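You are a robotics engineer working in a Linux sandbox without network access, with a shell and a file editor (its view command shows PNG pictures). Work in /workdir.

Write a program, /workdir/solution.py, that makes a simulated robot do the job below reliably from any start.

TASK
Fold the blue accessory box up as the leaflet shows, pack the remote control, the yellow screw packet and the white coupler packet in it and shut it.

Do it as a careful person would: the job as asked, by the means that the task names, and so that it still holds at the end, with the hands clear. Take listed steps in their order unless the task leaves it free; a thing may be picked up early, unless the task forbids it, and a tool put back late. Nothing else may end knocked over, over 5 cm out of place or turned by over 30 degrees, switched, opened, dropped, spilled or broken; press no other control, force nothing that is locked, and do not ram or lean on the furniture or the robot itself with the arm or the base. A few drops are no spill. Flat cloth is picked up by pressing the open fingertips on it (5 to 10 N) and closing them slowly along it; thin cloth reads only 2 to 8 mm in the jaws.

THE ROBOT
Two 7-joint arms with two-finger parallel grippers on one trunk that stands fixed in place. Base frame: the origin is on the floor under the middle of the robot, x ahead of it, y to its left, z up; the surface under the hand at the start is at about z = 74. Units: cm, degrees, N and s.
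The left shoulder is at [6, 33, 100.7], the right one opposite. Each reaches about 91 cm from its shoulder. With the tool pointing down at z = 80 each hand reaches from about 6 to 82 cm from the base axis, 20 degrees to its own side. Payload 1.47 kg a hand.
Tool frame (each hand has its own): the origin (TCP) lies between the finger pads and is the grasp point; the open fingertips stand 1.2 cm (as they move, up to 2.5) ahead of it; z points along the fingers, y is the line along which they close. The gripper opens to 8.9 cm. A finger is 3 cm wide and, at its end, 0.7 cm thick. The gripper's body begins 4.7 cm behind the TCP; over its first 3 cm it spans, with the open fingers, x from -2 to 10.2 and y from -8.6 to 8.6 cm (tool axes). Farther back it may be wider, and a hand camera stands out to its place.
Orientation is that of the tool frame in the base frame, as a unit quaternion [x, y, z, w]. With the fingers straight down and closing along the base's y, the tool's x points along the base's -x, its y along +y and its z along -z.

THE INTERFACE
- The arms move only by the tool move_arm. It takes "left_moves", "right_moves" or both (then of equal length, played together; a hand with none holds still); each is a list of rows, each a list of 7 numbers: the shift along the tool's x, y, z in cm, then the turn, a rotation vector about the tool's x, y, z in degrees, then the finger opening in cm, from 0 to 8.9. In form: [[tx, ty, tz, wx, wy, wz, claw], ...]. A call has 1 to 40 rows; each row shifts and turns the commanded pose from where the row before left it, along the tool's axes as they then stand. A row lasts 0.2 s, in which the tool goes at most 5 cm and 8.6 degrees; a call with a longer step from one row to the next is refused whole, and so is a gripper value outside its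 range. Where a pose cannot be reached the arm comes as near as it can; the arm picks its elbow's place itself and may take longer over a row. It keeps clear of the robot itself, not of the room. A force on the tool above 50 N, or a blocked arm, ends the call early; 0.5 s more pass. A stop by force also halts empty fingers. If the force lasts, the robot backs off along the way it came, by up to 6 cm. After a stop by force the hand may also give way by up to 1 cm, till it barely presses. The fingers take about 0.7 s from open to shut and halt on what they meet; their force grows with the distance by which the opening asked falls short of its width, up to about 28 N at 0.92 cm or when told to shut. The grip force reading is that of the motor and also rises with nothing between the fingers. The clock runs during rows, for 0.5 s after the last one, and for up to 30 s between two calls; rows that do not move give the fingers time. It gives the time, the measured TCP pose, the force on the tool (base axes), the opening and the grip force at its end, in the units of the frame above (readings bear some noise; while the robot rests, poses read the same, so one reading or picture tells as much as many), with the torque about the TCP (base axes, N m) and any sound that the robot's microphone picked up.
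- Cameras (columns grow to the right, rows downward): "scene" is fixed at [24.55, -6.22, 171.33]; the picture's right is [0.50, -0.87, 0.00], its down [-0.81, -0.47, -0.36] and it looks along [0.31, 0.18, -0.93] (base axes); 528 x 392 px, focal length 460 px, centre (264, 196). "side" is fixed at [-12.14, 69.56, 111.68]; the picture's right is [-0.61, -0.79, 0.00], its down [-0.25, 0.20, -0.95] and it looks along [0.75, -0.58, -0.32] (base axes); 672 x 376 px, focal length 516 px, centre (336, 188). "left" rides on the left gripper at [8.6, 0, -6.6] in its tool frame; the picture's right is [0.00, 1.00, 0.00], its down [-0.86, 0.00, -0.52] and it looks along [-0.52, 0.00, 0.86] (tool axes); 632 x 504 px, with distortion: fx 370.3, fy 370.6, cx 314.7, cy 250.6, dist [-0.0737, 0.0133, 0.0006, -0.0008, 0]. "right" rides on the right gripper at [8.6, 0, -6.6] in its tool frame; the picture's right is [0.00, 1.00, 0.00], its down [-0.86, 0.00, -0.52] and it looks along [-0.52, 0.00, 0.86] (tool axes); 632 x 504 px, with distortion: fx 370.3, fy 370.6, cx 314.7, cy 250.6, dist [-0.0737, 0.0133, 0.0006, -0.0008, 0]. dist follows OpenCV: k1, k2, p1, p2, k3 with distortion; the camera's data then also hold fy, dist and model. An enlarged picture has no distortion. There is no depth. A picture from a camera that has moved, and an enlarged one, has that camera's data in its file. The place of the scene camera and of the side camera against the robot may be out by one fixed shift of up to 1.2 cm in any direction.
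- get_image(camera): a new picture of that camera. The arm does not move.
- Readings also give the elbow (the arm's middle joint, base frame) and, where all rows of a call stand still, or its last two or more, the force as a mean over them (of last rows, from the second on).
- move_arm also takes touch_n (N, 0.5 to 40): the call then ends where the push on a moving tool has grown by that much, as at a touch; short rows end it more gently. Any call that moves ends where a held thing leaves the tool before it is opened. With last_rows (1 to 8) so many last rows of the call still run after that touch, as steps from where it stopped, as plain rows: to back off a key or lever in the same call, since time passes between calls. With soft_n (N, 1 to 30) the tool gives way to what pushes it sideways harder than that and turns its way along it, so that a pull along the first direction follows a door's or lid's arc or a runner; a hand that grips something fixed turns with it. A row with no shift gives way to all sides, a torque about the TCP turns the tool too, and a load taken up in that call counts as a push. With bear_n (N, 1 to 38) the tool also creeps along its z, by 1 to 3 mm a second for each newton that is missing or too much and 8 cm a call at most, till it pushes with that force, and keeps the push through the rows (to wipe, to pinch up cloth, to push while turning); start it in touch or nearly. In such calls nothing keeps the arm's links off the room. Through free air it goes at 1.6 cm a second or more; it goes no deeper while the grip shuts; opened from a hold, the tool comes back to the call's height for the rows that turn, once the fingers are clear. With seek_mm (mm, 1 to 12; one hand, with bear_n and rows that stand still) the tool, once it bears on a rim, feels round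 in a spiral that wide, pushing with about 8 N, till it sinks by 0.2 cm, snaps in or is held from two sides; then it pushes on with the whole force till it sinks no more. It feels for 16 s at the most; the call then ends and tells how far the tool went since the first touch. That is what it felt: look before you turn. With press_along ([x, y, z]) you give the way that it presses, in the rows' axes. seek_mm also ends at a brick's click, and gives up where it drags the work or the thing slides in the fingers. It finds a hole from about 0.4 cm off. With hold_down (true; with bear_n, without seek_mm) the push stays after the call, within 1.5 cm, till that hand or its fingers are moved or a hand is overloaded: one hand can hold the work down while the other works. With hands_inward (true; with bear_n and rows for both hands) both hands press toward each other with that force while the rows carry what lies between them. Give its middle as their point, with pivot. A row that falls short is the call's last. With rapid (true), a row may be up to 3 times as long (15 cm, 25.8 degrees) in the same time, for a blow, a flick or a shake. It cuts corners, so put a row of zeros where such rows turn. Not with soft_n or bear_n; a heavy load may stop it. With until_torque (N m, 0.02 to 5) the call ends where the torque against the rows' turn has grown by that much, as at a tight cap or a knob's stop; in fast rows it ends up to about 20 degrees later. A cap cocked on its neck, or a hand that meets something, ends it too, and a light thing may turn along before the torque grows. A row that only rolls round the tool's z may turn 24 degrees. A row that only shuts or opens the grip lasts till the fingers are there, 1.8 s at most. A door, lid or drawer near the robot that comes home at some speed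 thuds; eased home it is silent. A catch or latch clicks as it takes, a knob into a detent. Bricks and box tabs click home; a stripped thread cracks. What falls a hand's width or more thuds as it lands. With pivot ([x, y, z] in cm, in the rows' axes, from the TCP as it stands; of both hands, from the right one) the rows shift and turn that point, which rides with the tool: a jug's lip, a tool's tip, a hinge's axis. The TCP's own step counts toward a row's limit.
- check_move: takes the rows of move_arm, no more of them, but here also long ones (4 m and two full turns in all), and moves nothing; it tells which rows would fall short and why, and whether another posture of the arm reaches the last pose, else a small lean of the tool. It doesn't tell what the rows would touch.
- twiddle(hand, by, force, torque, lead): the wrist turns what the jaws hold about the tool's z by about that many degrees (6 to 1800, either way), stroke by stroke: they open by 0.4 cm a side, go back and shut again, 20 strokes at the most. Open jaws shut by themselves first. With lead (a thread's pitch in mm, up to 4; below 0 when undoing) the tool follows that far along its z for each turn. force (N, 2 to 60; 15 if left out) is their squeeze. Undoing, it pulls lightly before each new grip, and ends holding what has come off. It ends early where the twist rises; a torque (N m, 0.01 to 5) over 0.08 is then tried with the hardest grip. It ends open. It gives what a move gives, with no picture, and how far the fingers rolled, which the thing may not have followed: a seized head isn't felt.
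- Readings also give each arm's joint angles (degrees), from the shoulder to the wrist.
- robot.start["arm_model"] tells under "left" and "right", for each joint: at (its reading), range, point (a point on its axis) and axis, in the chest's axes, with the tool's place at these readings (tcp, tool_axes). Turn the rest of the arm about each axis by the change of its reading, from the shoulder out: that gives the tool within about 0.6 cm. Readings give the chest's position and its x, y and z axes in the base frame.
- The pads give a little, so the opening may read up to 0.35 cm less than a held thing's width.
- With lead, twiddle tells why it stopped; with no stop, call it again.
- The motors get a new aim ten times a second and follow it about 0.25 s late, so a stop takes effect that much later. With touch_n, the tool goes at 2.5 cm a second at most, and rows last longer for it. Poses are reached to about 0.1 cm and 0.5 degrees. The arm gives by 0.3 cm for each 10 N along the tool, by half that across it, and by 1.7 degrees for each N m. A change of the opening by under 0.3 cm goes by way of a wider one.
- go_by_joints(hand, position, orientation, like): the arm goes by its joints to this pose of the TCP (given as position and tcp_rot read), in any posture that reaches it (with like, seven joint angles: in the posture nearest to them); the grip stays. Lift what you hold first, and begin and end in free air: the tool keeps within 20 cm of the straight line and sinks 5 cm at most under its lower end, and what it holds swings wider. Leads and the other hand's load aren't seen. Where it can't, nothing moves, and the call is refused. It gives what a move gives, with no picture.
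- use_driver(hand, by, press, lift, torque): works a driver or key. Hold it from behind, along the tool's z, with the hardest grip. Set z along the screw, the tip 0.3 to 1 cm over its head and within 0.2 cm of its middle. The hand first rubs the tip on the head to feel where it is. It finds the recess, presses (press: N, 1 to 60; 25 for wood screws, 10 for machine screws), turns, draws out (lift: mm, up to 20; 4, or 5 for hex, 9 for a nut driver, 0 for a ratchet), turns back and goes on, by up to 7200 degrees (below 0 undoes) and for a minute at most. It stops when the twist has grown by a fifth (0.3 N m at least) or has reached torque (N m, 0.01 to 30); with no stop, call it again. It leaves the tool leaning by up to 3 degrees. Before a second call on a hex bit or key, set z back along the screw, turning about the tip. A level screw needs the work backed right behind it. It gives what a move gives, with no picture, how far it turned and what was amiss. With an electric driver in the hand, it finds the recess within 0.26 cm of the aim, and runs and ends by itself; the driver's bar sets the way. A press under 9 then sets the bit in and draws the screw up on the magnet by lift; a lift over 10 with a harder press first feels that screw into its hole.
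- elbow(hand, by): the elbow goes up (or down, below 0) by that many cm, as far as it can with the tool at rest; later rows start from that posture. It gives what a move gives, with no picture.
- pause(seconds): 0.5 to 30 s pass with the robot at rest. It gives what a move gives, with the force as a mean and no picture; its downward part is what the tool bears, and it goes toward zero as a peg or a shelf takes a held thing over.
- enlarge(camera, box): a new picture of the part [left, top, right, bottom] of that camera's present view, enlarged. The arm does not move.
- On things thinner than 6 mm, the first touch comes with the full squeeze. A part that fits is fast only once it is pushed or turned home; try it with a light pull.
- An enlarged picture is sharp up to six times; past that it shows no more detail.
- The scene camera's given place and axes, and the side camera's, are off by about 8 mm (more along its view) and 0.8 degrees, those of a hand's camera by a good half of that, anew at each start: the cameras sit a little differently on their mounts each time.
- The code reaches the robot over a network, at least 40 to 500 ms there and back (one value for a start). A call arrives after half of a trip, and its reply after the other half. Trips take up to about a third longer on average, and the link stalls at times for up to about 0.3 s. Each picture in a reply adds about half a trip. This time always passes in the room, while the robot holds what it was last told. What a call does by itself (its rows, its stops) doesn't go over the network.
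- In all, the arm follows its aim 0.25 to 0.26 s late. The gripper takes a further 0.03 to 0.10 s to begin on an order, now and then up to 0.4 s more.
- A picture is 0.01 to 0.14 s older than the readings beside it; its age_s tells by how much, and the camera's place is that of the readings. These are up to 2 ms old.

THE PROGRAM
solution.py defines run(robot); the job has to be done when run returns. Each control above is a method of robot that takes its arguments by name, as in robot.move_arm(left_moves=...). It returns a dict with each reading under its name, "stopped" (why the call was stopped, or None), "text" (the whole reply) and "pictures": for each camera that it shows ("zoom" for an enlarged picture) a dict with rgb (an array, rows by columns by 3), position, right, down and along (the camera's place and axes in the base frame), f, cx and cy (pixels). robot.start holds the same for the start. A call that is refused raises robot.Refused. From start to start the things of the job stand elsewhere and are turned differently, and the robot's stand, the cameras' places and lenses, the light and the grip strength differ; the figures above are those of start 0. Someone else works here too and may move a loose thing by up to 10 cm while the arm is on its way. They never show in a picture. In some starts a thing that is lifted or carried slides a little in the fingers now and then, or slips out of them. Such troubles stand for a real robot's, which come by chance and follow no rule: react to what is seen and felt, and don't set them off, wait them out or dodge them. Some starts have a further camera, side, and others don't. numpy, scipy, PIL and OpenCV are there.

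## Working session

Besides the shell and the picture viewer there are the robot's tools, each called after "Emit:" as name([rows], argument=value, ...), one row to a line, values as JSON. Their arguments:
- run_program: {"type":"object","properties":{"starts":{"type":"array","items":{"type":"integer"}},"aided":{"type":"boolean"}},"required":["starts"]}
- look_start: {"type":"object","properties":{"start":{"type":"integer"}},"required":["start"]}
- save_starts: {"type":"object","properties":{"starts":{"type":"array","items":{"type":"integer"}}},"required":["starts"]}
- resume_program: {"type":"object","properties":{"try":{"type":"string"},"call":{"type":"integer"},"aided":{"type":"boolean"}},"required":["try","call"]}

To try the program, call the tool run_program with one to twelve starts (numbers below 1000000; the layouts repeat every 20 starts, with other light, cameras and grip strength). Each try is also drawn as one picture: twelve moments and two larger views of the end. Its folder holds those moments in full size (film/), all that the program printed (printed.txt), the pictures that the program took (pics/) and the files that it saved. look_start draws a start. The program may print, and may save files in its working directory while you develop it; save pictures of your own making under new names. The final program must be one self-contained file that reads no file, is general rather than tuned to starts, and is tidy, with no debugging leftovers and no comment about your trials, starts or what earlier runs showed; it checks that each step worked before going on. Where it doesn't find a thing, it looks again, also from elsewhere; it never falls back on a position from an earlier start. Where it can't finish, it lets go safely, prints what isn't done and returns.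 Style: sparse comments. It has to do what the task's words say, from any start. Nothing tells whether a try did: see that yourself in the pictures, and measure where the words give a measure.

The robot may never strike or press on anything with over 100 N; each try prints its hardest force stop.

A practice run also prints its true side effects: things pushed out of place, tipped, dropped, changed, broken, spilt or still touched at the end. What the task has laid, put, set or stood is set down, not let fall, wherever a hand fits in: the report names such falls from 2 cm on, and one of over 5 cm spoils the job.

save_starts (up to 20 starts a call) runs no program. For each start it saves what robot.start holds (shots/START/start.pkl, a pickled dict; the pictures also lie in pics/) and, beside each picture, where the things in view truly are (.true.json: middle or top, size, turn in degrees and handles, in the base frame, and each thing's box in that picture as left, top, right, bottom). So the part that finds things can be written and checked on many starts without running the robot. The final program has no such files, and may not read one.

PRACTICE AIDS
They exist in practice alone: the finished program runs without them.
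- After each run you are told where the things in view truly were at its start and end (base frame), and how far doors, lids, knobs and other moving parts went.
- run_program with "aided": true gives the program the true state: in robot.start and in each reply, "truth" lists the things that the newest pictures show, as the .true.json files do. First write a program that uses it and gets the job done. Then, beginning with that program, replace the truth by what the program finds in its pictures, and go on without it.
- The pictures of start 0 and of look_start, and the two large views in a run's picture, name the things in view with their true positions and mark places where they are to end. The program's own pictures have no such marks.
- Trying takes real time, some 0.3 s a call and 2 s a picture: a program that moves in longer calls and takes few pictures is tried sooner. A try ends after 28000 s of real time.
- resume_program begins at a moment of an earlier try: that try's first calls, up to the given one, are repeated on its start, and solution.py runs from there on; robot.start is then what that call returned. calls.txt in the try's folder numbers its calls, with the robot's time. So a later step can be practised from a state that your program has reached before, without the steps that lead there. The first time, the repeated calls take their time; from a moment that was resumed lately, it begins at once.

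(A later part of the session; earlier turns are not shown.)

```bash
cd /workdir; cut -c1-200 runs/044_start0/printed.txt | head -12; echo; cut -c1-200 runs/044_start5/printed.txt | head -42; echo; cut -c1-200 runs/044_start9/printed.txt | head -18
```

```text
[17] survey: [38.7 15.7  1.3] sh[1.  0.9 0.9 0.9 0.9] e[-0.04  0.11  0.33]
[18] goods: yel e[-0.   0.2  0.   0. ] whi e[0.  0.2 0.  0.7] rem e[-0.2  0.2  0.   0.3]
[20] look: [38.7 15.7  1.3] sh[0.7] e[-0.03  0.1   0.32]
[25] look: [38.7 15.7  1.4] sh[0.7 0.8] e[-0.01  0.09  0.39]
[29] pried: r[-11.7  -7.1   5.4] F[-13.  -4.   7.] g0.00 fw=44 box[ 0.1 -0.1  0.6]
[32] look: [38.7 15.6  1.8] sh[0.7 0.4] e[-0.05  0.02 -0.16] fw=18.3/18
[34] front over: r[-4.6 -7.   4.9] F[-3. -1.  0.] g0.00 fw=117
   >> 36 stopped in row 3 (left hand): the held thing left the tool
[39] look: [38.7 15.6  1.8] sh[0.8 0.7] e[-0.06  0.03 -0.2 ] fw=59.1/59
[43] pinched: l[-5.9  2.9  3.8] F[ 1. -2.  9.] g0.28 fw=89
[49] back 88: l[ 6.1  3.  16. ] F[-3. -1.  9.] g0.32 fw=9 bw=86 box[ 6.1  0.2 -0.8]
[52] back over: l[16.1  3.1 11.8] F[1. 0. 8.] g0.29 fw=-32 l=3 bw=138 box[10.3  0.4  0.2]

[17] survey: [34.3 21.6 21.5] sh[0.9 0.9 0.9 0.9 0.9] e[-0.03  0.05 -0.53]
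[18] goods: yel e[-0.4 -0.1  0.  -0.3] whi e[-0.5 -0.   0.  -0.7] rem e[-0.6 -0.1  0.  -0.3]
[20] look: [34.3 21.5 21.5] sh[0.6] e[-0.03  0.05 -0.54]
[25] look: [34.3 21.5 21.5] sh[0.6 0.9] e[-0.03  0.01 -0.49]
[30] pried: r[-11.7  -7.1   5. ] F[-17.  -4.   9.] g0.01 fw=41 box[ 0.2 -0.   1.5]
[33] look: [34.4 21.5 22.2] sh[0.6 0.6] e[-0.07 -0.   -0.8 ] fw=16.1/16
[35] front over: r[-4.7 -7.   4.8] F[-3.  1.  0.] g0.01 fw=115 box[0.1 0.  0.8]
   >> 37 stopped in row 3 (left hand): the held thing left the tool
[40] look: [34.4 21.4 22.3] sh[0.6 0.8] e[-0.1  -0.06 -0.73] fw=58.6/58
[44] pinched: l[-6.   2.8  3.9] F[-2.  2. 14.] g0.30 fw=90
[50] back 88: l[ 6.1  3.  16.1] F[-3. -1.  9.] g0.32 fw=10 bw=86 box[ 5.6  2.5 -0.3]
[53] back over: l[16.1  3.2 11.8] F[ 1. -1.  8.] g0.33 fw=-34 l=5 bw=138 box[9.2 4.1 0.7]
[57] look: [34.1 21.6 22.5] sh[0.7 0.5 0.8] e[-0.03  0.04 -0.54] bw=61.4/61
[66] look: [41.5 14.5 -0.1] sh[0.6 0.5 0.6] e[-0.05  0.07 -0.13] bw=55.9/56
[68] ear over: r[-3.  -6.4  2.2] F[ 4. -2. -0.] g0.01 rfe=172
[71] ear over: r[ 4.7 -6.1  3.1] F[-1.  0.  1.] g0.01 rbe=154 rfe=95 bw=60
[79] look: [41.7 14.5 -0.4] sh[0.6 0.7 0.6] e[-0.03  0.1  -0.39] rfe=96.3/95 rbe=84.8/84
[84] ears pinched: r[-0.2 -9.7  1.5] F[-1. -0.  0.] g0.28 fw=76 rfe=89 rbe=89
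[90] look: [41.6 14.4 -0.6] sh[0.7 0.6 0.9] e[-0.1  -0.08 -0.63] fw=89.1/89 bw=84.4/84 rfe=101.2/90!
[92] ear over: l[-3.3  6.6  1.6] F[3. 8. 2.] g0.01 lfe=170 box[0.1 0.2 0.6]
[95] ear over: l[3.7 6.1 1.7] F[-1.  0.  0.] g0.01 lbe=163 lfe=93 box[0.2 0.3 0.6]
[100] look: [41.8 14.5 -0.3] sh[0.7 0.7 0.8] e[-0.01 -0.19 -0.34] lfe=93.2/93 lbe=88.0/89 rfe=85.1/91
[105] side 60: l[-2.3 16.8 10.4] F[0. 1. 0.] g0.01 r[-0.  -9.4  0.3] F[ 0. -2.  5.] g0.31 liw=6 lwt=7 low=57
[107] roll 120: l[-2.4  7.9  5.3] F[-1. -1.  3.] g4.65 lwt=89 liw=33 low=89
   >> 108 stopped in row 6 (left hand): the held thing left the tool
   >> 109 stopped in row 5 (left hand): the held thing left the tool
   >> 110 stopped in row 11 (left hand): the held thing left the tool
[112] squeezed: l[-2.3  9.5  1.4] F[ 0. -1.  1.] g1.09 lfe=90 liw=110 lwt=69
   >> 113 stopped in row 4 (left hand): the force on the tool passed its limit at 58 N (the readings are from after the stop)
[113] pressed: l[-1.8  9.3  1.2] F[-9.  2. 23.] g1.03  box[ 0.3 -0.2 -0.7]
[115] relaxed: l[-1.7  9.4  1.7] F[-0.  0.  0.] g3.02 liw=106 lwt=73 box[ 0.2 -0.1 -0.7]
[116] squeezed: l[-2.2  9.5  1.4] F[-0. -1.  0.] g0.95 
   >> 117 heard: click, click stopped in row 8 (left hand): the force on the tool passed its limit at 73 N (the readings are from after the stop)
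[117] pressed: l[-1.6  9.3  1. ] F[-7.  1. 23.] g0.95 liw=93 lwt=88 box[ 0.5 -0.2 -0.7]
[125] side 60: l[-1.6  9.4  1.8] F[ 1.  1. -2.] g0.96 r[ -2.3 -16.7  10.4] F[-0. -1.  0.] g0.00 riw=6 rwt=7 row=56 box[ 0.6 -0.2 -0.7]
[127] roll 120: r[-2.2 -8.   5.4] F[-1.  0.  2.] g4.68 rwt=92 riw=34 row=90 box[ 0.5 -0.  -0.7]
   >> 128 stopped in row 10 (right hand): the held thing left the tool
   >> 130 heard: click, click stopped in row 9 (right hand): the held thing left the tool
[131] squeezed: r[-2.3 -9.4  1.4] F[-0.  5.  0.] g0.95 riw=100 rwt=80 box[ 0.4  0.1 -0.7]
[141] look: [42.5 25.9 -1.2] sh[0.9] e[ 0.05  0.   -0.21] bw=85.3/nan liw=100.1/93
[142] goods: yel e[-0.4 -0.1  0.   0. ] whi e[  4.5 -15.8   0.  -88.7] FIXED rem e[-0.6 -0.1  0.  -1. ]
[144] found: yel e[-0.2 -0.1  0.   0. ]

[17] survey: [53.2 10.  -3.3] sh[1.  0.8 0.9 0.9 0.9] e[ 0.02  0.1  -0.31]
[18] goods: yel e[-0.2  0.2  0.  -0.3] whi e[-0.1  0.1  0.   0. ] rem e[-0.5  0.2  0.   0. ]
[20] look: [53.2 10.  -3.3] sh[0.7] e[ 0.03  0.09 -0.3 ]
[25] look: [53.4  9.9 -3.2] sh[0.8 0.9] e[-0.01  0.09 -0.17]
[29] pried: r[-11.7  -7.1   5.3] F[-14.  -4.   9.] g0.01 fw=44
[32] look: [53.4  9.9 -2.9] sh[0.7 0.6] e[0.04 0.06 0.11] fw=17.7/18
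[34] front over: r[-4.5 -7.1  4.8] F[-3. -1. -0.] g0.01 fw=118
   >> 36 stopped in row 3 (left hand): the held thing left the tool
[39] look: [53.4  9.9 -2.9] sh[0.7 0.8] e[0.02 0.06 0.05] fw=59.8/60
[43] pinched: l[-5.8  2.9  3.8] F[-2.  1.  8.] g0.28 fw=90
[50] back 88: l[ 6.1  3.  16.7] F[-3.  3. 10.] g0.32 fw=11 bw=85 box[ 6.3 -0.3 -1.1]
[53] back over: l[15.9  3.  11.9] F[ 2. -0. 10.] g0.29 fw=-41 l=10 bw=139 lbe=-3 box[ 9.3 -0.4 -0.1]
[58] look: [46.9 10.5 -2.9] sh[0.2 0.4 0.2 0.1] e[11.45 -0.29  0.09] FIXED fw=90.0/-122! bw=69.3/140! l=-7.1/73! lbe=1.0/-8
   >> 59 stopped in row 4 (left hand): the force on the tool passed its limit at 50 N (the readings are from after the stop)
   >> 60 stopped in row 4 (left hand): the force on the tool passed its limit at 57 N (the readings are from after the stop)
[68] look: [45.2 14.1 -0.5] sh[0.2 0.3 0.  0.2] e[-0.83  0.3  -0.54] FIXED fw=102.5/-95! bw=64.9/135! low=4.6/-0 rlw=-5.1/0
   >> 69 stopped in row 18 (right hand): the force on the tool passed its limit at 54 N (the readings are from after the stop)
   >> 70 stopped in row 6 (right hand): the force on the tool passed its limit at 61 N (the readings are from after the stop)
```

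```bash
cd /workdir && ls && wc -l p0.py p1.py p2.py p3.py dev.py && cat p0.py && cat p2.py
```

```text
__pycache__
dev.py
lib.py
main.py
p0.py
p1.py
p2.py
p3.py
pics
runs
shots
sight.py
solution.py
start0
tools
   82 p0.py
  262 p1.py
  124 p2.py
  505 p3.py
   99 dev.py
 1072 total
import re
from contextlib import suppress

import cv2
import numpy as np
from scipy.spatial.transform import Rotation as Rot

X, Y, Z = np.eye(3)
HAND = {1: 'left', -1: 'right'}
TABLE = 74.0
CARD, HALF_U, HALF_V = 0.3, 6.15, 9.83
FRONT_H, BACK_H, LID = 7.25, 7.3, 11.95
FINGER, RIB, STIFF = 0.7, 1.4, 16
HOME = {1: [38, 46, 103], -1: [40, -30, 103]}
LENS = np.array([8.6, 0, -6.6])
GOODS = {'yellow screw packet': (7.0, 4.6, 1.6), 'white coupler packet': (8.4, 4.2, 1.7), 'remote control': (11.0, 4.0, 1.6)}


def sin(a): return np.sin(np.radians(a))
def cos(a): return np.cos(np.radians(a))
def unit(a): return np.asarray(a, float) / np.linalg.norm(a)
def rot(axis, deg): return Rot.from_rotvec(unit(axis) * deg, degrees=True).as_matrix()


def tip_reach(gap):
    a = np.linspace(0, 0.85, 50)
    gaps = 2 * (0.8997 + 3.5465 * np.cos(a) - 4.2039 * np.sin(a))
    return float(np.interp(-gap, -gaps, 1.2 + 3.5465 * np.sin(a) + 4.2039 * (np.cos(a) - 1)))


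def tool_axes(az, lean):
    down = np.array([[cos(az), sin(az), 0], [sin(az), -cos(az), 0], [0, 0, -1]])
    return Rot.from_rotvec([-lean[1], lean[0], 0], degrees=True).as_matrix() @ down


def tool_angles(R, mid):
    up = -R[:, 2]
    lean = up[:2] / max(np.hypot(*up[:2]), 1e-9) * np.degrees(np.arctan2(np.hypot(*up[:2]), up[2]))
    x = Rot.from_rotvec([lean[1], -lean[0], 0], degrees=True).apply(R[:, 0])
    return (np.degrees(np.arctan2(x[1], x[0])) - mid + 180) % 360 + mid - 180, lean


def pose(point, az, lean=(0, 0), gap=0.0, toward=None, by=0.0):
    """Fingertip centre, azimuth of the camera, lean and opening. With toward, the place of the
    fingertips that lies by that much along the closing line goes to the point."""
    p = np.array(point, float)
    if toward is not None:
        y = tool_axes(az, lean)[:, 1]
        p -= y * by * np.sign(y @ toward)
    return np.array([*p, az, *lean, gap], float)


def moved(q, du=0.0, dv=0.0, dz=0.0, z=None, gap=None):
    q = q + [du, dv, dz, 0, 0, 0, 0]
    q[2] = q[2] if z is None else z
    q[6] = q[6] if gap is None else gap
    return q


def drawn_back(q, by, gap=None):
    return moved(q, *(-by * tool_axes(q[3], q[4:6])[:, 2]), gap=gap)


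def turned(q, point, axis, deg):
    R = rot(axis, deg)
    az, lean = tool_angles(R @ tool_axes(q[3], q[4:6]), q[3])
    return pose(point + R @ (q[:3] - point), az, lean, q[6])


def mirror(az, side):
    return az if side > 0 else 360 - az


def peek(target, az, lean, distance, gap=8.9):
    """The hand's pose from which its camera sees the target, clear of the fingers."""
    return pose(target - tool_axes(az, lean) @ (LENS + distance * unit([-0.4, 0, 0.92]) - tip_reach(gap) * Z), az, lean, gap)


class GiveUp(Exception):
    pass


def in_rows(paths, step, turn):
    """Cuts the hands' paths into an equal number of short steps."""
    track = {s: [] for s in paths}
    for i in range(1, max(map(len, paths.values()))):
        legs = {s: (path[min(i - 1, len(path) - 1)], path[min(i, len(path) - 1)]) for s, path in paths.items()}
        n = 1
        for a, b in legs.values():
            way, angle = np.linalg.norm((b - a)[:3]), abs(b[3] - a[3]) + np.linalg.norm((b - a)[4:6])
            n = max(n, way / step, angle / turn, (way + abs(tip_reach(b[6]) - tip_reach(a[6]))) / 4.4)
        n = int(np.ceil(n - 1e-6))
        for s, (a, b) in legs.items():
            for k in range(1, n + 1):
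                q = a + (b - a) * k / n
                # The gripper takes smaller changes by way of a wider opening.
                if abs(b[6] - a[6]) < 0.31 * n:
                    q[6] = a[6] + np.clip(b[6] - a[6], -0.31 * k, 0.31 * k)
                track[s].append(q)
    return track


class Arms:
    """Moves the fingertips through poses given in the box's frame: u to the lid, v to the left, z up from the table."""

    def __init__(self, robot):
        self.robot, self.last, self.clicks = robot, robot.start, 0
        self.origin, self.axes = TABLE * Z, np.eye(3)
        self.p, self.R, self.gap, self.adrift = {}, {}, {}, {}
        for s in HAND:
            self.sync(s)
            gap = self.opening(s)
            self.gap[s] = min(gap, 8.9) if gap > 0.1 else 0.0

    def local(self, point):
        return self.axes.T @ (point - self.origin)

    def sync(self, s):
        self.p[s] = np.array(self.last[HAND[s] + '_position'], float)
        self.R[s] = Rot.from_quat(self.last[HAND[s] + '_tcp_rot']).as_matrix()
        self.adrift[s] = False

    def opening(self, s):
        return self.last[HAND[s] + '_finger_gap']

    def force(self, s):
        return self.axes.T @ self.last.get(HAND[s] + '_mean force', self.last[HAND[s] + '_ft_force'])

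    def at(self, s, measured=False):
        p, R, gap = self.p[s], self.R[s], self.gap[s]
        if measured:
            p, gap = self.last[HAND[s] + '_position'], self.opening(s)
            R = Rot.from_quat(self.last[HAND[s] + '_tcp_rot']).as_matrix()
        az, lean = tool_angles(self.axes.T @ R, 180 + 140 * s)
        return pose(self.local(p + R[:, 2] * tip_reach(gap)), az, lean, gap)

    def row(self, s, q):
        R = self.axes @ tool_axes(q[3], q[4:6])
        p = self.origin + self.axes @ q[:3] - R[:, 2] * tip_reach(q[6])
        row = [*(self.R[s].T @ (p - self.p[s])), *Rot.from_matrix(self.R[s].T @ R).as_rotvec(degrees=True), np.clip(q[6], 0, 8.9)]
        self.p[s], self.R[s], self.gap[s] = p, R, row[6]
        return [round(float(x), 5) for x in row]

    def go(self, paths, step=3.5, turn=8.0, rest=0, holding=False, **options):
        track = in_rows({s: np.vstack([self.at(s), *np.atleast_2d(path)]) for s, path in paths.items()}, step, turn)
        track = {s: rows + rows[-1:] * rest for s, rows in track.items()}
        for first in range(0, max(map(len, track.values())), 40):
            moves = {HAND[s] + '_moves': [self.row(s, q) for q in rows[first:first + 40]] for s, rows in track.items()}
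            self.last = self.robot.move_arm(**moves, **options)
            self.clicks += str(self.last.get('heard')).count('click')
            stop = self.last['stopped'] or ''
            failed = stop or 'out of reach' in self.last['text']
            if failed or 'bear_n' in options:
                for s in track:
                    self.sync(s)
                    self.adrift[s] = True
            # Card that springs off a finger counts as a lost thing, too.
            if 'left the tool' in stop and not holding:
                first += int((re.findall(r'row (\d+)', stop) or [40])[0])
                return self.go({s: rows[first:] or rows[-1:] for s, rows in track.items()}, step, turn, **options)
            if failed:
                return False
        return True

    def free(self, paths, **options):
        """A move that ends in free air, where the commanded pose can be read off again."""
        done = self.go(paths, rest=1, **options)
        for s in paths:
            if self.adrift[s]:
                self.sync(s)
        return done

    def bear(self, s, force, along, path=None, rows=6, **options):
        along = self.R[s].T @ self.axes @ unit(along)
        return self.go({s: self.at(s) if path is None else path}, rest=rows, bear_n=force,
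                       press_along=[float(x) for x in along], **options)

    def home(self, s):
        self.last = self.robot.go_by_joints(
            hand=HAND[s], position=HOME[s], like=[0, -27, 0, 132, 0, 75, 0],
            orientation=[float(x) for x in Rot.from_matrix(tool_axes(0, (0, 0))).as_quat()])
        self.sync(s)

    def park(self, s):
        q = self.at(s)
        q = moved(q, z=max(q[2], 13))
        aside = moved(q, dv=s * max(0, 24 - s * q[1]))
        self.free({s: [q, aside, pose(self.local(HOME[s] - 1.5 * Z), mirror(360, s), gap=q[6])]}, step=4.5)
        self.home(s)

    def lift_off(self, s, z=12):
        goal = moved(self.at(s), z=z)
        self.free({s: goal}) or self.free({s: goal})

    def let_go(self, s, gap=5):
        q = moved(self.at(s), gap=gap)
        self.free({s: [q, moved(q, z=10)]}, step=1.2)

    def hold_down(self, s, u, v, az, gap, lean=(0, 0), force=26, brace=(0, 0)):
        q = pose([u, v, 0.8 + 1.3 * sin(np.hypot(*lean))], az, lean, gap)
        self.free({s: [moved(q, z=max(10, self.at(s)[2])), moved(q, z=3.5), q]})
        self.bear(s, force, -Z, rows=7, hold_down=True)
        slack = np.clip((self.force(s)[:2] + brace) / STIFF, -1.2, 1.2)
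        self.bear(s, force, -Z, moved(self.at(s), *slack), rows=2, step=0.25, hold_down=True)
```

```bash
cd /workdir && cat p3.py
```

```text
class Job(Arms):
    def __init__(self, robot):
        super().__init__(robot)
        self.seen, self.goods = Tracker(), {}
        self.scene = View('scene', robot.start['pictures']['scene'])

    def note(self, *a): pass

    def view(self, camera):
        return View(camera, self.robot.get_image(camera=camera)['pictures'][camera])

    def close_up(self, points):
        px = self.scene.project(points, self.seen.offset(self.scene))[0]
        box = np.clip([px.min(0) - 14, px.max(0) + 14], [[0, 0], [40, 40]], [self.scene.size - 40, self.scene.size])
        return View('scene', self.robot.enlarge(camera='scene', box=[int(x) for x in box.ravel()])['pictures']['zoom'])

    def adopt(self):
        self.origin, self.axes = np.array([*self.seen.state[:2], TABLE]), rot(Z, self.seen.state[2])

    def look(self, *hands, check=(), views=()):
        """Fits the box to new pictures; the panels to check may stand at any angle."""
        seen, before = self.seen, self.seen.state.copy()
        views = [*views, self.close_up(seen.card.points(before)), *[self.view(HAND[s]) for s in hands]]
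        spread = np.r_[1.5, 1.5, 3, np.where(before[3:], 8, 2)]
        if seen.fit(views, spread, 1.5) < 0.45:
            first, seen.state = seen.state, before.copy()
            views.append(self.view('scene'))
            seen.search(views[-1])
            seen.fit(views, spread, 2)
            seen.state = max(first, seen.state, key=lambda state: seen.support(views, 0.3, state))
        for panel in check:
            seen.sweep(views, panel, range(0, 125, 3))
        if check:
            seen.fit(views, spread, 0.6)
        self.adopt()
        self.note('look', views, check)
        return np.linalg.norm(seen.state[:2] - before[:2])

    def survey(self):
        """Finds the flat blank and calibrates the cameras on it."""
        for s in (1, -1, 1):
            with suppress(self.robot.Refused):
                self.home(s)
        spread = np.r_[3, 3, 5, np.zeros(len(self.seen.card.names))]
        for attempt in range(3):
            self.seen.state[:2] = 42, 16
            scene = self.view('scene')
            if not self.seen.search(scene):
                self.free({s: moved(self.at(s), du=-5, dv=6 * s) for s in HAND})
                continue
            self.seen.fit([scene], spread, 2.5)
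            self.adopt()
            views = [self.close_up(self.seen.card.points(self.seen.state))]
            for s, target in ((1, (6, 7, 0)), (-1, (-2, -11, 0))):
                for az in (450, 270):
                    self.free({s: peek(np.array(target), mirror(az, s), (0, 0), 32)}, step=4.5)
                    views.append(self.view(HAND[s]))
                self.park(s)
            share = self.seen.fit(views, spread, 3, calibrate=True)
            self.adopt()
            self.note('survey', views, ())
            if share > 0.6:
                return
        raise GiveUp('the flat box was not found')

    def spot_goods(self):
        view = self.close_up(np.array([[x, y, TABLE] for x in (45, 88) for y in (-34, 16)]))
        middle = [66, -9]
        for name in GOODS:
            place = self.seen.find(view, name, middle, 19 if self.goods else 35, [TABLE + 1])
            if place is not None:
                middle = middle if self.goods else place
                self.goods[name] = place
        self.note('goods', [view], ())

    def pry(self, s, edge, inward, radius, az, lean, force, top):
        """Bends a flat panel up by the friction of the shut fingers on its edge, and lets it spring back."""
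        def corner(a, deep, z=0.0):
            p = np.array([*edge, z]) + radius * inward + (radius - deep) * (sin(a) * Z - cos(a) * inward)
            return pose(p + 1.1 * sin(np.hypot(*lean)) * Z, az, lean, 0, inward, FINGER)

        start = corner(0, -0.7, 0.45)
        self.free({s: [moved(start, z=max(8, self.at(s)[2])), moved(start, z=3), start]})
        self.bear(s, 4, -Z, rows=8)
        z, deep = self.at(s)[2] + 0.03 - corner(0, 0)[2], 0.1
        for _ in range(4):
            deep += 0.3
            self.go({s: corner(0, deep, z)}, step=0.3, rest=2)
            push = -self.force(s) @ inward - 0.4 * self.force(s)[2]
            if push > 2.5:
                break
        deep += (force - push) / STIFF
        path, a = [corner(0, deep, z + 0.1)], 0
        while a < top:
            a += np.degrees(np.interp(radius * sin(a), [0, 1, 2], [0.25, 0.4, 0.6]) / radius)
            path.append(corner(a, deep, z + 0.1))
        self.go({s: path})
        self.note('pried', s)
        self.free({s: [corner(0.8 * top, deep), corner(0.6 * top, -0.3), corner(0.4 * top, -1.5)]}, step=1)

    def front_wall(self):
        v, side = -7, -15
        hinge = np.array([-HALF_U, v, 0.15])

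        def under(a, out=0.0):
            q = pose(hinge + rot(Y, a) @ [-FRONT_H - out, 0, -0.15], 90, (-10, side), 0, X, RIB)
            return drawn_back(q, np.interp(a, [20, 60], [-1.5, -2]))

        def push(a, r=5.5):
            return pose(hinge + rot(Y, a) @ [-r, 0, -0.15], 90, (-12, side), 0, X, FINGER)

        for force in (12, 13, 15, 17):
            self.free({-1: pose([-15, v, 12], 90, (0, side)), 1: pose([3.5, v + 4, 14], 360, gap=8)}, step=4.5)
            self.look()
            self.hold_down(1, 4.0, v + 4, 360, 8, brace=(-6, 0))
            if self.look(-1) < 1:
                if self.seen['front'] < 14:
                    self.pry(-1, (-HALF_U - FRONT_H, v), X, FRONT_H, 90, (0, side), force, 50)
                    self.seen['front'] = 21
                    self.look(-1, check=['front'])
                if self.seen['front'] > 14:
                    a = min(self.seen['front'], 45)
                    path = [under(a, 1), under(a)] + [under(b, -0.3) for b in np.linspace(a, 62, 4)[1:]]
                    self.go({-1: path}, step=0.7)
                    self.go({-1: [push(a) for a in (80, 92, 105, 118)]}, step=1, rest=2)
                    self.note('front over', -1)
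                    self.free({-1: [push(a) for a in (105, 90, 70, 55)] + [moved(push(55), du=-1, dv=-4, z=14)]})
                    self.seen['front'] = 65
            self.lift_off(1)
            self.look(-1, check=['front'])
            if self.seen['front'] > 50:
                return
            self.lift_off(-1)
        raise GiveUp('the front wall did not come up')

    def pinch_front(self, s):
        for _ in range(3):
            q = pose([-HALF_U, s * 3, 3.4], 180 + 270 * s)
            wide = moved(q, du=-np.interp(self.seen['front'], [65, 90], [1.8, 1]), gap=7.5)
            self.free({s: [moved(wide, z=max(12, self.at(s)[2])), moved(wide, z=10), wide]})
            self.go({s: [moved(q, du=-0.4, gap=2.5), q]}, step=0.5, rest=3)
            self.note('pinched', s)
            if 0.08 < self.opening(s) < 0.6:
                self.seen['front'] = 90
                return
            self.let_go(s)
            self.park(s)
            self.look(check=['front'])
        raise GiveUp('the front wall could not be gripped')

    def carry(self, s, x, y, yaw):
        q, shift = self.at(s), self.local([x, y, TABLE])
        goal = moved(turned(q, np.zeros(3), Z, yaw - self.seen.state[2]), *shift)
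        self.go({s: [moved(q, dz=0.3), moved(goal, dz=0.3), goal]}, step=2, turn=4)
        self.seen.state[:3] = x, y, yaw
        self.adopt()

    def tilt_front(self, s, *angles, **options):
        grip = self.at(s)
        z = tool_axes(grip[3], grip[4:6])[:, 2]
        self.go({s: [turned(grip, np.array([-HALF_U, 0, 0.15]), Y, a - 90 - np.degrees(np.arctan2(-z[0], -z[2]))) for a in angles]}, **options)
        self.seen['front'] = angles[-1]

    def back_wall(self, s):
        """With the back wall held flat, the floor is swung up and over it by the front wall."""
        front, back = np.array([-HALF_U, 0, 0.15]), np.array([HALF_U, 0, 0.15])
        grip, beside = self.at(s), pose([10, -18 * s, 15], mirror(360, -s), (0, -15 * s))

        def swung(a):
            q = turned(grip, front, Y, np.interp(a, [70, 135], [0, 18]))
            return moved(q, *(back + rot(Y, a) @ (front - back) - front))

        for _ in range(2):
            self.free({-s: beside}, step=4.5)
            self.hold_down(-s, 12, -5 * s, beside[3], 0, beside[4:6], 20)
            self.go({s: [swung(a) for a in (*range(10, 81, 10), 88)]}, step=1.2)
            self.bear(s, 9, -Z, rows=5)
            self.note('back 88', s)
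            sag = self.at(s) - swung(88)
            q = self.at(-s)
            self.free({-s: [moved(q, z=4), moved(q, du=3, dv=-10 * s, z=15), moved(beside, 2, -14 * s, 3)]})
            self.bear(s, 9, -Z, [swung(a) + sag for a in (96, 104, 112)], rows=0, step=0.8)
            self.go({s: [swung(a) for a in (120, 128, 136)]}, step=0.8, rest=20)
            self.note('back over', s)
            self.free({s: [swung(a) for a in range(120, -1, -10)]}, step=2)
            self.seen['back'] = 60
            self.look(s, -s, check=['back'])
            if self.seen['back'] > 45:
                self.tilt_front(s, 105, 120, 135, turn=5, rest=15)
                self.tilt_front(s, 120, 105, 90)
                return
        raise GiveUp('the back wall did not come up')

    def workplace(self, start):
        """Where both hands reach round the box, with its right side clear of the goods' board."""
        y, x = max(14, start[1] - 7), 43
        for name, (gx, gy, _, az) in self.goods.items():
            if gy < y:
                x = min(x, gx - 8.2 * abs(cos(az)) - 3.3 * abs(sin(az)) - 7.3)
        return max(x, start[0] - 8, 40), y, 0

    def walls(self):
        start = self.seen.state[:3].copy()
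        self.front_wall()
        self.park(-1)
        self.pinch_front(1)
        if self.origin[0] > 45:
            self.carry(1, *(self.origin - self.axes[:, 0] * min(6.5, self.origin[0] - 43))[:2], self.seen.state[2])
        self.back_wall(1)
        self.park(-1)
        self.carry(1, *self.workplace(start))

    def ear(self, s, wall, stands):
        """Pushes an ear in past square. stands: the wall's angle at first, halfway and at the end."""
        back = wall > 0

        def push(a, stand=None, off=0.0):
            stand = stand or np.interp(a, [0, 45, 90, 150], [stands[1] - 5 * back, stands[1], stands[1] - 5 * back, stands[2]])
            up, inward = np.array([wall * cos(stand), 0, sin(stand)]), np.array([-wall * sin(stand), 0, cos(stand)])
            az = mirror(375 if back else 360, s)
            lean = (np.interp(a, [0, 15, 45], [8, -6, -15]), s * 52) if back else (-12 * (a > 40), 25 * s)
            x, y, _ = tool_axes(az, lean).T
            out = s * Y * sin(a) - inward * cos(a)
            p = [wall * HALF_U, s * 9.5, 0.15] + np.interp(a, [0, 70], [3.4, 2.2]) * up
            p += np.interp(a, [30, 70], [4.4, 4]) * (s * Y * cos(a) + inward * sin(a))
            return pose(p + out * (off + 0.15 + 1.5 * abs(x @ out) + FINGER * abs(y @ out)), az, lean)

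        start = push(0, stands[0], 1.0)
        self.free({s: [drawn_back(start, 15), start]})
        self.go({s: [push(a) for a in (*range(0, 151, 15), 162)]}, step=1.2, rest=8)
        self.note('ear over', s)
        self.free({s: [push(a) for a in (130, 110, 90, 70)] + [drawn_back(push(70), 12)]}, step=2)
        self.seen[HAND[s] + (' back ear' if back else ' front ear')] = 88

    def nudge_back(self):
        def behind(a, v):
            return pose([HALF_U, v, 0.15] + 12.5 * (X * cos(a) + Z * sin(a)) + 1.7 * (X * sin(a) - Z * cos(a)), 0, (8, -50))
        self.free({-1: [behind(60, -21), behind(48, -21), behind(48, -11.5)]})
        self.go({-1: [behind(a, -11.5) for a in (60, 70, 80, 88, 94)]}, step=1.5, rest=6)
        self.free({-1: [behind(80, -11.5), behind(62, -11.5), behind(62, -22)]})
        self.seen['back'] = 72

    def inspect(self, s, *check):
        self.free({s: peek(np.array([-1, 9 * s, 4]), mirror(450, s), (0, 12 * s), 24, 0)}, step=4.5)
        self.look(s, -s, check=check)

    def ears(self, s):
        names = HAND[s] + ' front ear', HAND[s] + ' back ear'
        for _ in range(3):
            front, back = self.seen['front'], self.seen['back']
            if self.seen[names[0]] < 75:
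                self.ear(s, -1, (front, front, front))
            if self.seen[names[1]] < 75:
                self.ear(s, 1, (back, back + 3, back) if s > 0 else (back - 2, 88, 65))
            if s < 0:
                self.nudge_back()
            self.inspect(s, *names)
            if min(self.seen[name] for name in names) > 75:
                return
        raise GiveUp(f'the {HAND[s]} ears did not stay in')

    def pinch_ears(self):
        """Pinches the tips of both right ears and draws them down to the floor, which stands both walls up."""
        extra = np.zeros(2)
        for _ in range(4):
            back = self.seen['back']
            self.tilt_front(1, back + 0.5 + extra[0])
            self.park(-1)
            grip = pose([0, -9.55, 1.85 + 0.1 * (72 - back + extra[1])], 180)
            self.free({-1: [moved(grip, z=14, gap=3.5), moved(grip, gap=3.5)]}, step=4.5)
            self.go({-1: grip}, rest=4)
            self.note('ears pinched', -1)
            self.let_go(1, 4)
            self.bear(-1, 30, -Z, rows=12, hold_down=True)
            self.seen['front'] = self.seen['back'] = 87
            self.inspect(1, 'front', 'back')
            return moved(grip, z=0.1)

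    def side(self, s, grip, edge):
        """Raises the side wall, rolls its inner half over the ears and squeezes the tabs home."""
        roll, pivot = 15, np.array([0, -s * edge, 0])
        crease = np.array([0, s * HALF_V, 0.15])

        def finger(w, z, lean, gap=0.0, out=0.0, u=-2.3, forward=12):
            q = pose([u, s * (HALF_V + w), z + 1.5 * sin(forward)], mirror(360, s), (-forward, 0), gap, -s * Y, gap / 2 + out)
            return turned(q, np.array([0, s * (HALF_V + w), z]), -s * X, lean)

        def hook(r, a, lean, out=0.0):
            tip = pivot + rot(s * X, r) @ (crease - pivot) + (15.2 + out) * (s * Y * cos(a) + Z * sin(a))
            return finger(s * tip[1] - HALF_V - 3.2 * sin(lean), tip[2] - 3.2 * cos(lean), lean, 0, RIB, forward=12 * (1 - r / roll))

        def holder(r):
            return turned(grip, pivot, s * X, r)

        def squeeze(gap, z=1.05):
            return finger(0.15 - gap, z, 0, gap)

        self.free({-s: [holder(roll / 2), holder(roll)], s: moved(hook(roll, 6, 50, 5), z=20)})
        self.free({s: [hook(roll, 6, 50, 4), hook(roll, 6, 50)]})
        plan = [(roll, 24, 50), (11, 33, 48), (7, 43, 44), (3, 53, 38), (0, 62, 32)]
        self.go({-s: [holder(r) for r, _, _ in plan], s: [hook(*p) for p in plan]}, step=1.5)
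        self.note('side 60')
        self.go({s: [finger(2.5, 12, 30, 0, FINGER), finger(0, 12.6, 30, 2, FINGER), finger(-2.6, 11.7, 30, 5, FINGER),
                     finger(-4, 9.8, 26, 7, FINGER / 2), finger(-4.2, 8, 20, 7)]}, step=0.6)
        self.go({s: [finger(-4.3, 6.8, 14, 5.6), finger(-4.2, 5.2, 6, 4.6)]}, step=0.3)
        self.note('roll 120', s)
        self.clicks = 0
        self.go({s: [squeeze(3.6, 3.6), squeeze(3.5, 2), squeeze(3.3)]}, step=0.25, rest=2)
        for _ in range(3):
            self.go({s: [squeeze(2), squeeze(0.85)]}, step=0.25, rest=3)
            self.note('squeezed', s)
            if not self.clicks:
                self.bear(s, 28, -Z, rows=10)
                self.note('pressed', s)
            self.free({s: moved(self.at(s), z=1.8, gap=0)})
            grip = self.at(s)
            if not self.clicks:
                self.go({s: moved(grip, gap=3)}, rest=4)
                self.note('relaxed', s)
            if self.clicks:
                self.go({s: grip}, rest=3)
                for panel, angle in (('outer', 90), ('rim', 83), ('inner', 97)):
                    self.seen[f'{HAND[s]} {panel}'] = angle
                return grip
        raise GiveUp(f'the {HAND[s]} wall did not lock')

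    def build(self):
        self.walls()
        self.inspect(-1, 'back')
        self.ears(-1)
        grip = self.pinch_ears()
        self.ears(1)
        self.park(1)
        grip = self.side(1, grip, 17.3)
        self.let_go(-1, 3)
        self.park(-1)
        self.side(-1, grip, 10)
        self.let_go(-1, 3)
        self.park(-1)
        x, y = self.origin[:2]
        self.carry(1, x, min(27, max([y] + [g[1] + 23 for g in self.goods.values() if g[0] < x + 26])), 0)
        self.let_go(1, 3)
        self.park(1)
        self.look(check=['back'])

    def grip_for(self, name):
        centre, width = self.local(self.goods[name][:3]), GOODS[name][1]
        az = (self.goods[name][3] - self.seen.state[2] + 50) % 180 - 50
        away = (centre - self.local([6, -33, 0]))[:2]
        along, across = np.array([cos(az), sin(az)]), np.array([-sin(az), cos(az)])
        bank = np.clip(2.2 * (np.linalg.norm(away - 12 * along) - 67), 0, 15) * np.sign(away @ across)
        hold = (0.7 if 'remote' in name else 0.35) + 1.5 * sin(25)
        return pose(centre + (hold + width / 2 * sin(abs(bank))) * Z, az, -25 * along - bank * across, width + 2), hold

    def round_wing(self, q):
        return [pose([-3, -26, 14], 0, (-25, 0), q[6]), moved(q, dv=min(0, -26 - q[1]), z=14), moved(q, z=14)]

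    def pick(self, name):
        width = GOODS[name][1]
        for attempt in range(6):
            grip, hold = self.grip_for(name)
            hover = moved(grip, z=10, gap=8.9)
            self.free({-1: [moved(self.at(-1), z=14)] + self.round_wing(hover) * (attempt == 0) + [hover]}, step=4.5)
            view = self.view('right')
            place = self.seen.find(view, name, self.goods[name], 12, [TABLE + 1, TABLE])
            self.note('found', [view], (name, place))
            if place is None:
                raise GiveUp(f'the {name} was not found')
            shifted, self.goods[name] = np.linalg.norm((place - self.goods[name])[:2]), place
            if shifted > 2.5:
                continue
            grip, hold = self.grip_for(name)
            self.free({-1: moved(grip, z=5)})
            self.go({-1: grip}, step=0.6)
            self.go({-1: moved(grip, gap=width - 1)}, rest=3)
            self.note('gripped', -1)
            if abs(self.opening(-1) - width) < 0.5:
                return hold
            self.free({-1: grip})
        raise GiveUp(f'the {name} could not be picked up')

    def stow(self, name, s):
        """Sets one of the goods down along the box's depth; packets are pushed aside to make room in the middle."""
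        width, v = GOODS[name][1], 2.4 * s
        hold = self.pick(name)
        spot = pose([0.35, v, CARD + hold], 0, (-25, 0), width - 1)
        self.go({-1: self.round_wing(self.at(-1))[::-1] + [moved(spot, du=-1, z=13), moved(spot, z=10)]}, holding=True)
        view = self.view('right')
        self.look(views=[view])
        held = self.origin + self.axes @ (self.at(-1)[:3] - hold * Z)
        place = self.seen.find(view, name, held, 3, [held[2]])
        self.note('held', [view], (name, place, held))
        self.go({-1: moved(spot, dz=1)}, holding=True)
        self.go({-1: moved(spot, dz=0.05)}, step=0.4)
        self.note('down', -1)
        loose = moved(spot, dz=0.1, gap=width + 0.6)
        self.free({-1: [loose, moved(loose, z=4)]}, step=1)
        if s:
            start = pose([0.35, v - s * (width / 2 + FINGER + 0.6), 1.4], 0, (-25, 0))
            end = pose([0.35, s * (7.7 - width - FINGER), 1.4], 0, (-25, 0))
            self.free({-1: [moved(start, z=4), start, end, moved(end, dv=-0.5 * s)]}, step=1.5)
        self.lift_off(-1, 13)
        self.free({-1: pose([-3, -2, 13], 0, (-25, 0), 8.9)})
        view = self.view('right')
        place = self.seen.find(view, name, self.origin, 9, [TABLE + CARD])
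        self.note('stowed', [view], (name, place))

    def pack(self):
        self.spot_goods()
        for name, s in zip(GOODS, (1, -1, 0)):
            self.stow(name, s)
        self.park(-1)

    def lid_hinge(self, stand):
        return np.array([HALF_U + BACK_H * cos(stand), 0, 0.15 + BACK_H * sin(stand)])

    def flap(self, s, stand):
        up = X * cos(stand) + Z * sin(stand)
        crease = self.lid_hinge(stand) + LID * up
        grip = turned(pose(crease + [0, s * 4.5, 4.2], 180 + 270 * s, (0, s * 63)), crease, Y, 90 - stand)
        self.free({s: [drawn_back(grip, 14, 6), moved(grip, gap=6)]})
        self.go({s: grip}, rest=3)
        self.note('flap held', s)
        self.go({s: [turned(grip, crease, -Y, a) for a in range(10, 111, 10)]}, rest=2)
        self.go({s: [turned(grip, crease, -Y, a) for a in range(100, 59, -10)]})
        self.free({s: [moved(self.at(s), gap=3), drawn_back(self.at(s), 14, 3)]})
        self.seen['flap'] = 57

    def wing(self, s, stand):
        """Pushes a wing round and squeezes it towards the lid, so far that it springs back to square."""
        crease = self.lid_hinge(stand) + 7 * (X * cos(stand) + Z * sin(stand)) + s * 8.7 * Y
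        az, lean = 180 + 90 * s, (0, s * 65)
        x = tool_axes(az, lean)[:, 0]

        def push(a, room=None, off=0.0):
            out = X * cos(a) + s * Y * sin(a)
            p = crease + 4.3 * (s * Y * cos(a) - X * sin(a)) + (0.15 + off) * out
            p += (FINGER * max(0, cos(a)) * X + 1.5 * abs(x[1]) * s * Y)
            gap = 0 if room is None else crease[0] + 0.15 + room - p[0]
            return pose(p + gap / 2 * X, az, lean, gap)

        start = push(0, off=2)
        self.free({s: [drawn_back(start, 10), start]})
        self.go({s: [push(a) for a in range(0, 91, 15)]}, step=1.2)
        self.go({s: [push(90, 1.2), push(105, 1.2), push(120, 1), push(135, 0.5), push(150, 0), push(162, 0)]}, step=0.7, rest=5)
        self.note('wing over', s)
        self.free({s: [push(135, 0.5), push(110, 1.2), push(90, 1.2), drawn_back(push(90, 1.2), 10)]}, step=2)
        self.seen[HAND[s] + ' wing'] = 88

    def shut(self, s, stand):
        """One finger takes the lid down, the other curls the flap in behind the front wall."""
        hinge = self.lid_hinge(stand) + s * 2 * Y

        def ray(a):
            return Z * cos(a) - X * sin(a)

        def claw(tilt, bend, d, room=0.0):
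            lean, corner = 0.35 * max(tilt, 0), hinge + LID * ray(tilt)
            front = corner + d * ray(tilt + bend) + 0.15 * ray(tilt + bend - 90)
            back = corner + 0.15 * ray(tilt - 90)
            back = back + ray(tilt) * ((front - back) @ ray(lean)) / cos(tilt - lean) + room * X
            return pose((front + back) / 2, 180 + 90 * s, (-lean, 0), np.linalg.norm(back - front))

        def press(tilt, gap):
            return pose(hinge + 8.5 * ray(tilt) + 0.15 * ray(tilt - 90), 180 + 90 * s, (-23, 0), gap, X, gap / 2)

        tilt = stand - 90
        start = claw(tilt, 112, 4.5, 1.5)
        self.free({s: [moved(start, dv=12 * s, dz=10), moved(start, dz=10), moved(start, dz=5)]})
        self.go({s: [start, claw(tilt, 112, 4.5)]}, step=1)
        for tilts in ((5, 13, 20, 26, 32, 38, 44), (50, 55), (60, 64), (68, 72)):
            self.go({s: [claw(a, np.interp(a, [20, 45, 64, 72], [112, 121, 121, 112]), np.interp(a, [0, 50], [4.5, 3.8])) for a in tilts]}, step=0.8)
            self.note('lid', s)
        self.go({s: [press(a, 7) for a in (72, 78, 84, 89, 93)]}, step=0.8, rest=2)
        self.note('lid down', s)
        self.free({s: [moved(self.at(s), du=-0.5, dz=2), moved(self.at(s), du=-1, z=20)]})
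        self.seen['lid'], self.seen['flap'] = 91, 88

    def close(self):
        self.look()
        self.pinch_front(1)
        if self.origin[1] > 16.5:
            self.carry(1, self.origin[0], 15, -2)
        self.flap(-1, 88)
        self.wing(-1, 88)
        self.park(-1)
        self.let_go(1)
        self.park(1)
        self.look(check=['flap', 'right wing'])
        self.pinch_front(-1)
        self.wing(1, 88)
        self.park(1)
        self.let_go(-1)
        self.park(-1)
        self.look(check=['left wing'])
        self.shut(-1, 90)
        self.park(-1)
        self.look(check=['lid'])

    def work(self):
        self.survey()
        self.spot_goods()
        self.build()
        self.pack()
        self.close()
```

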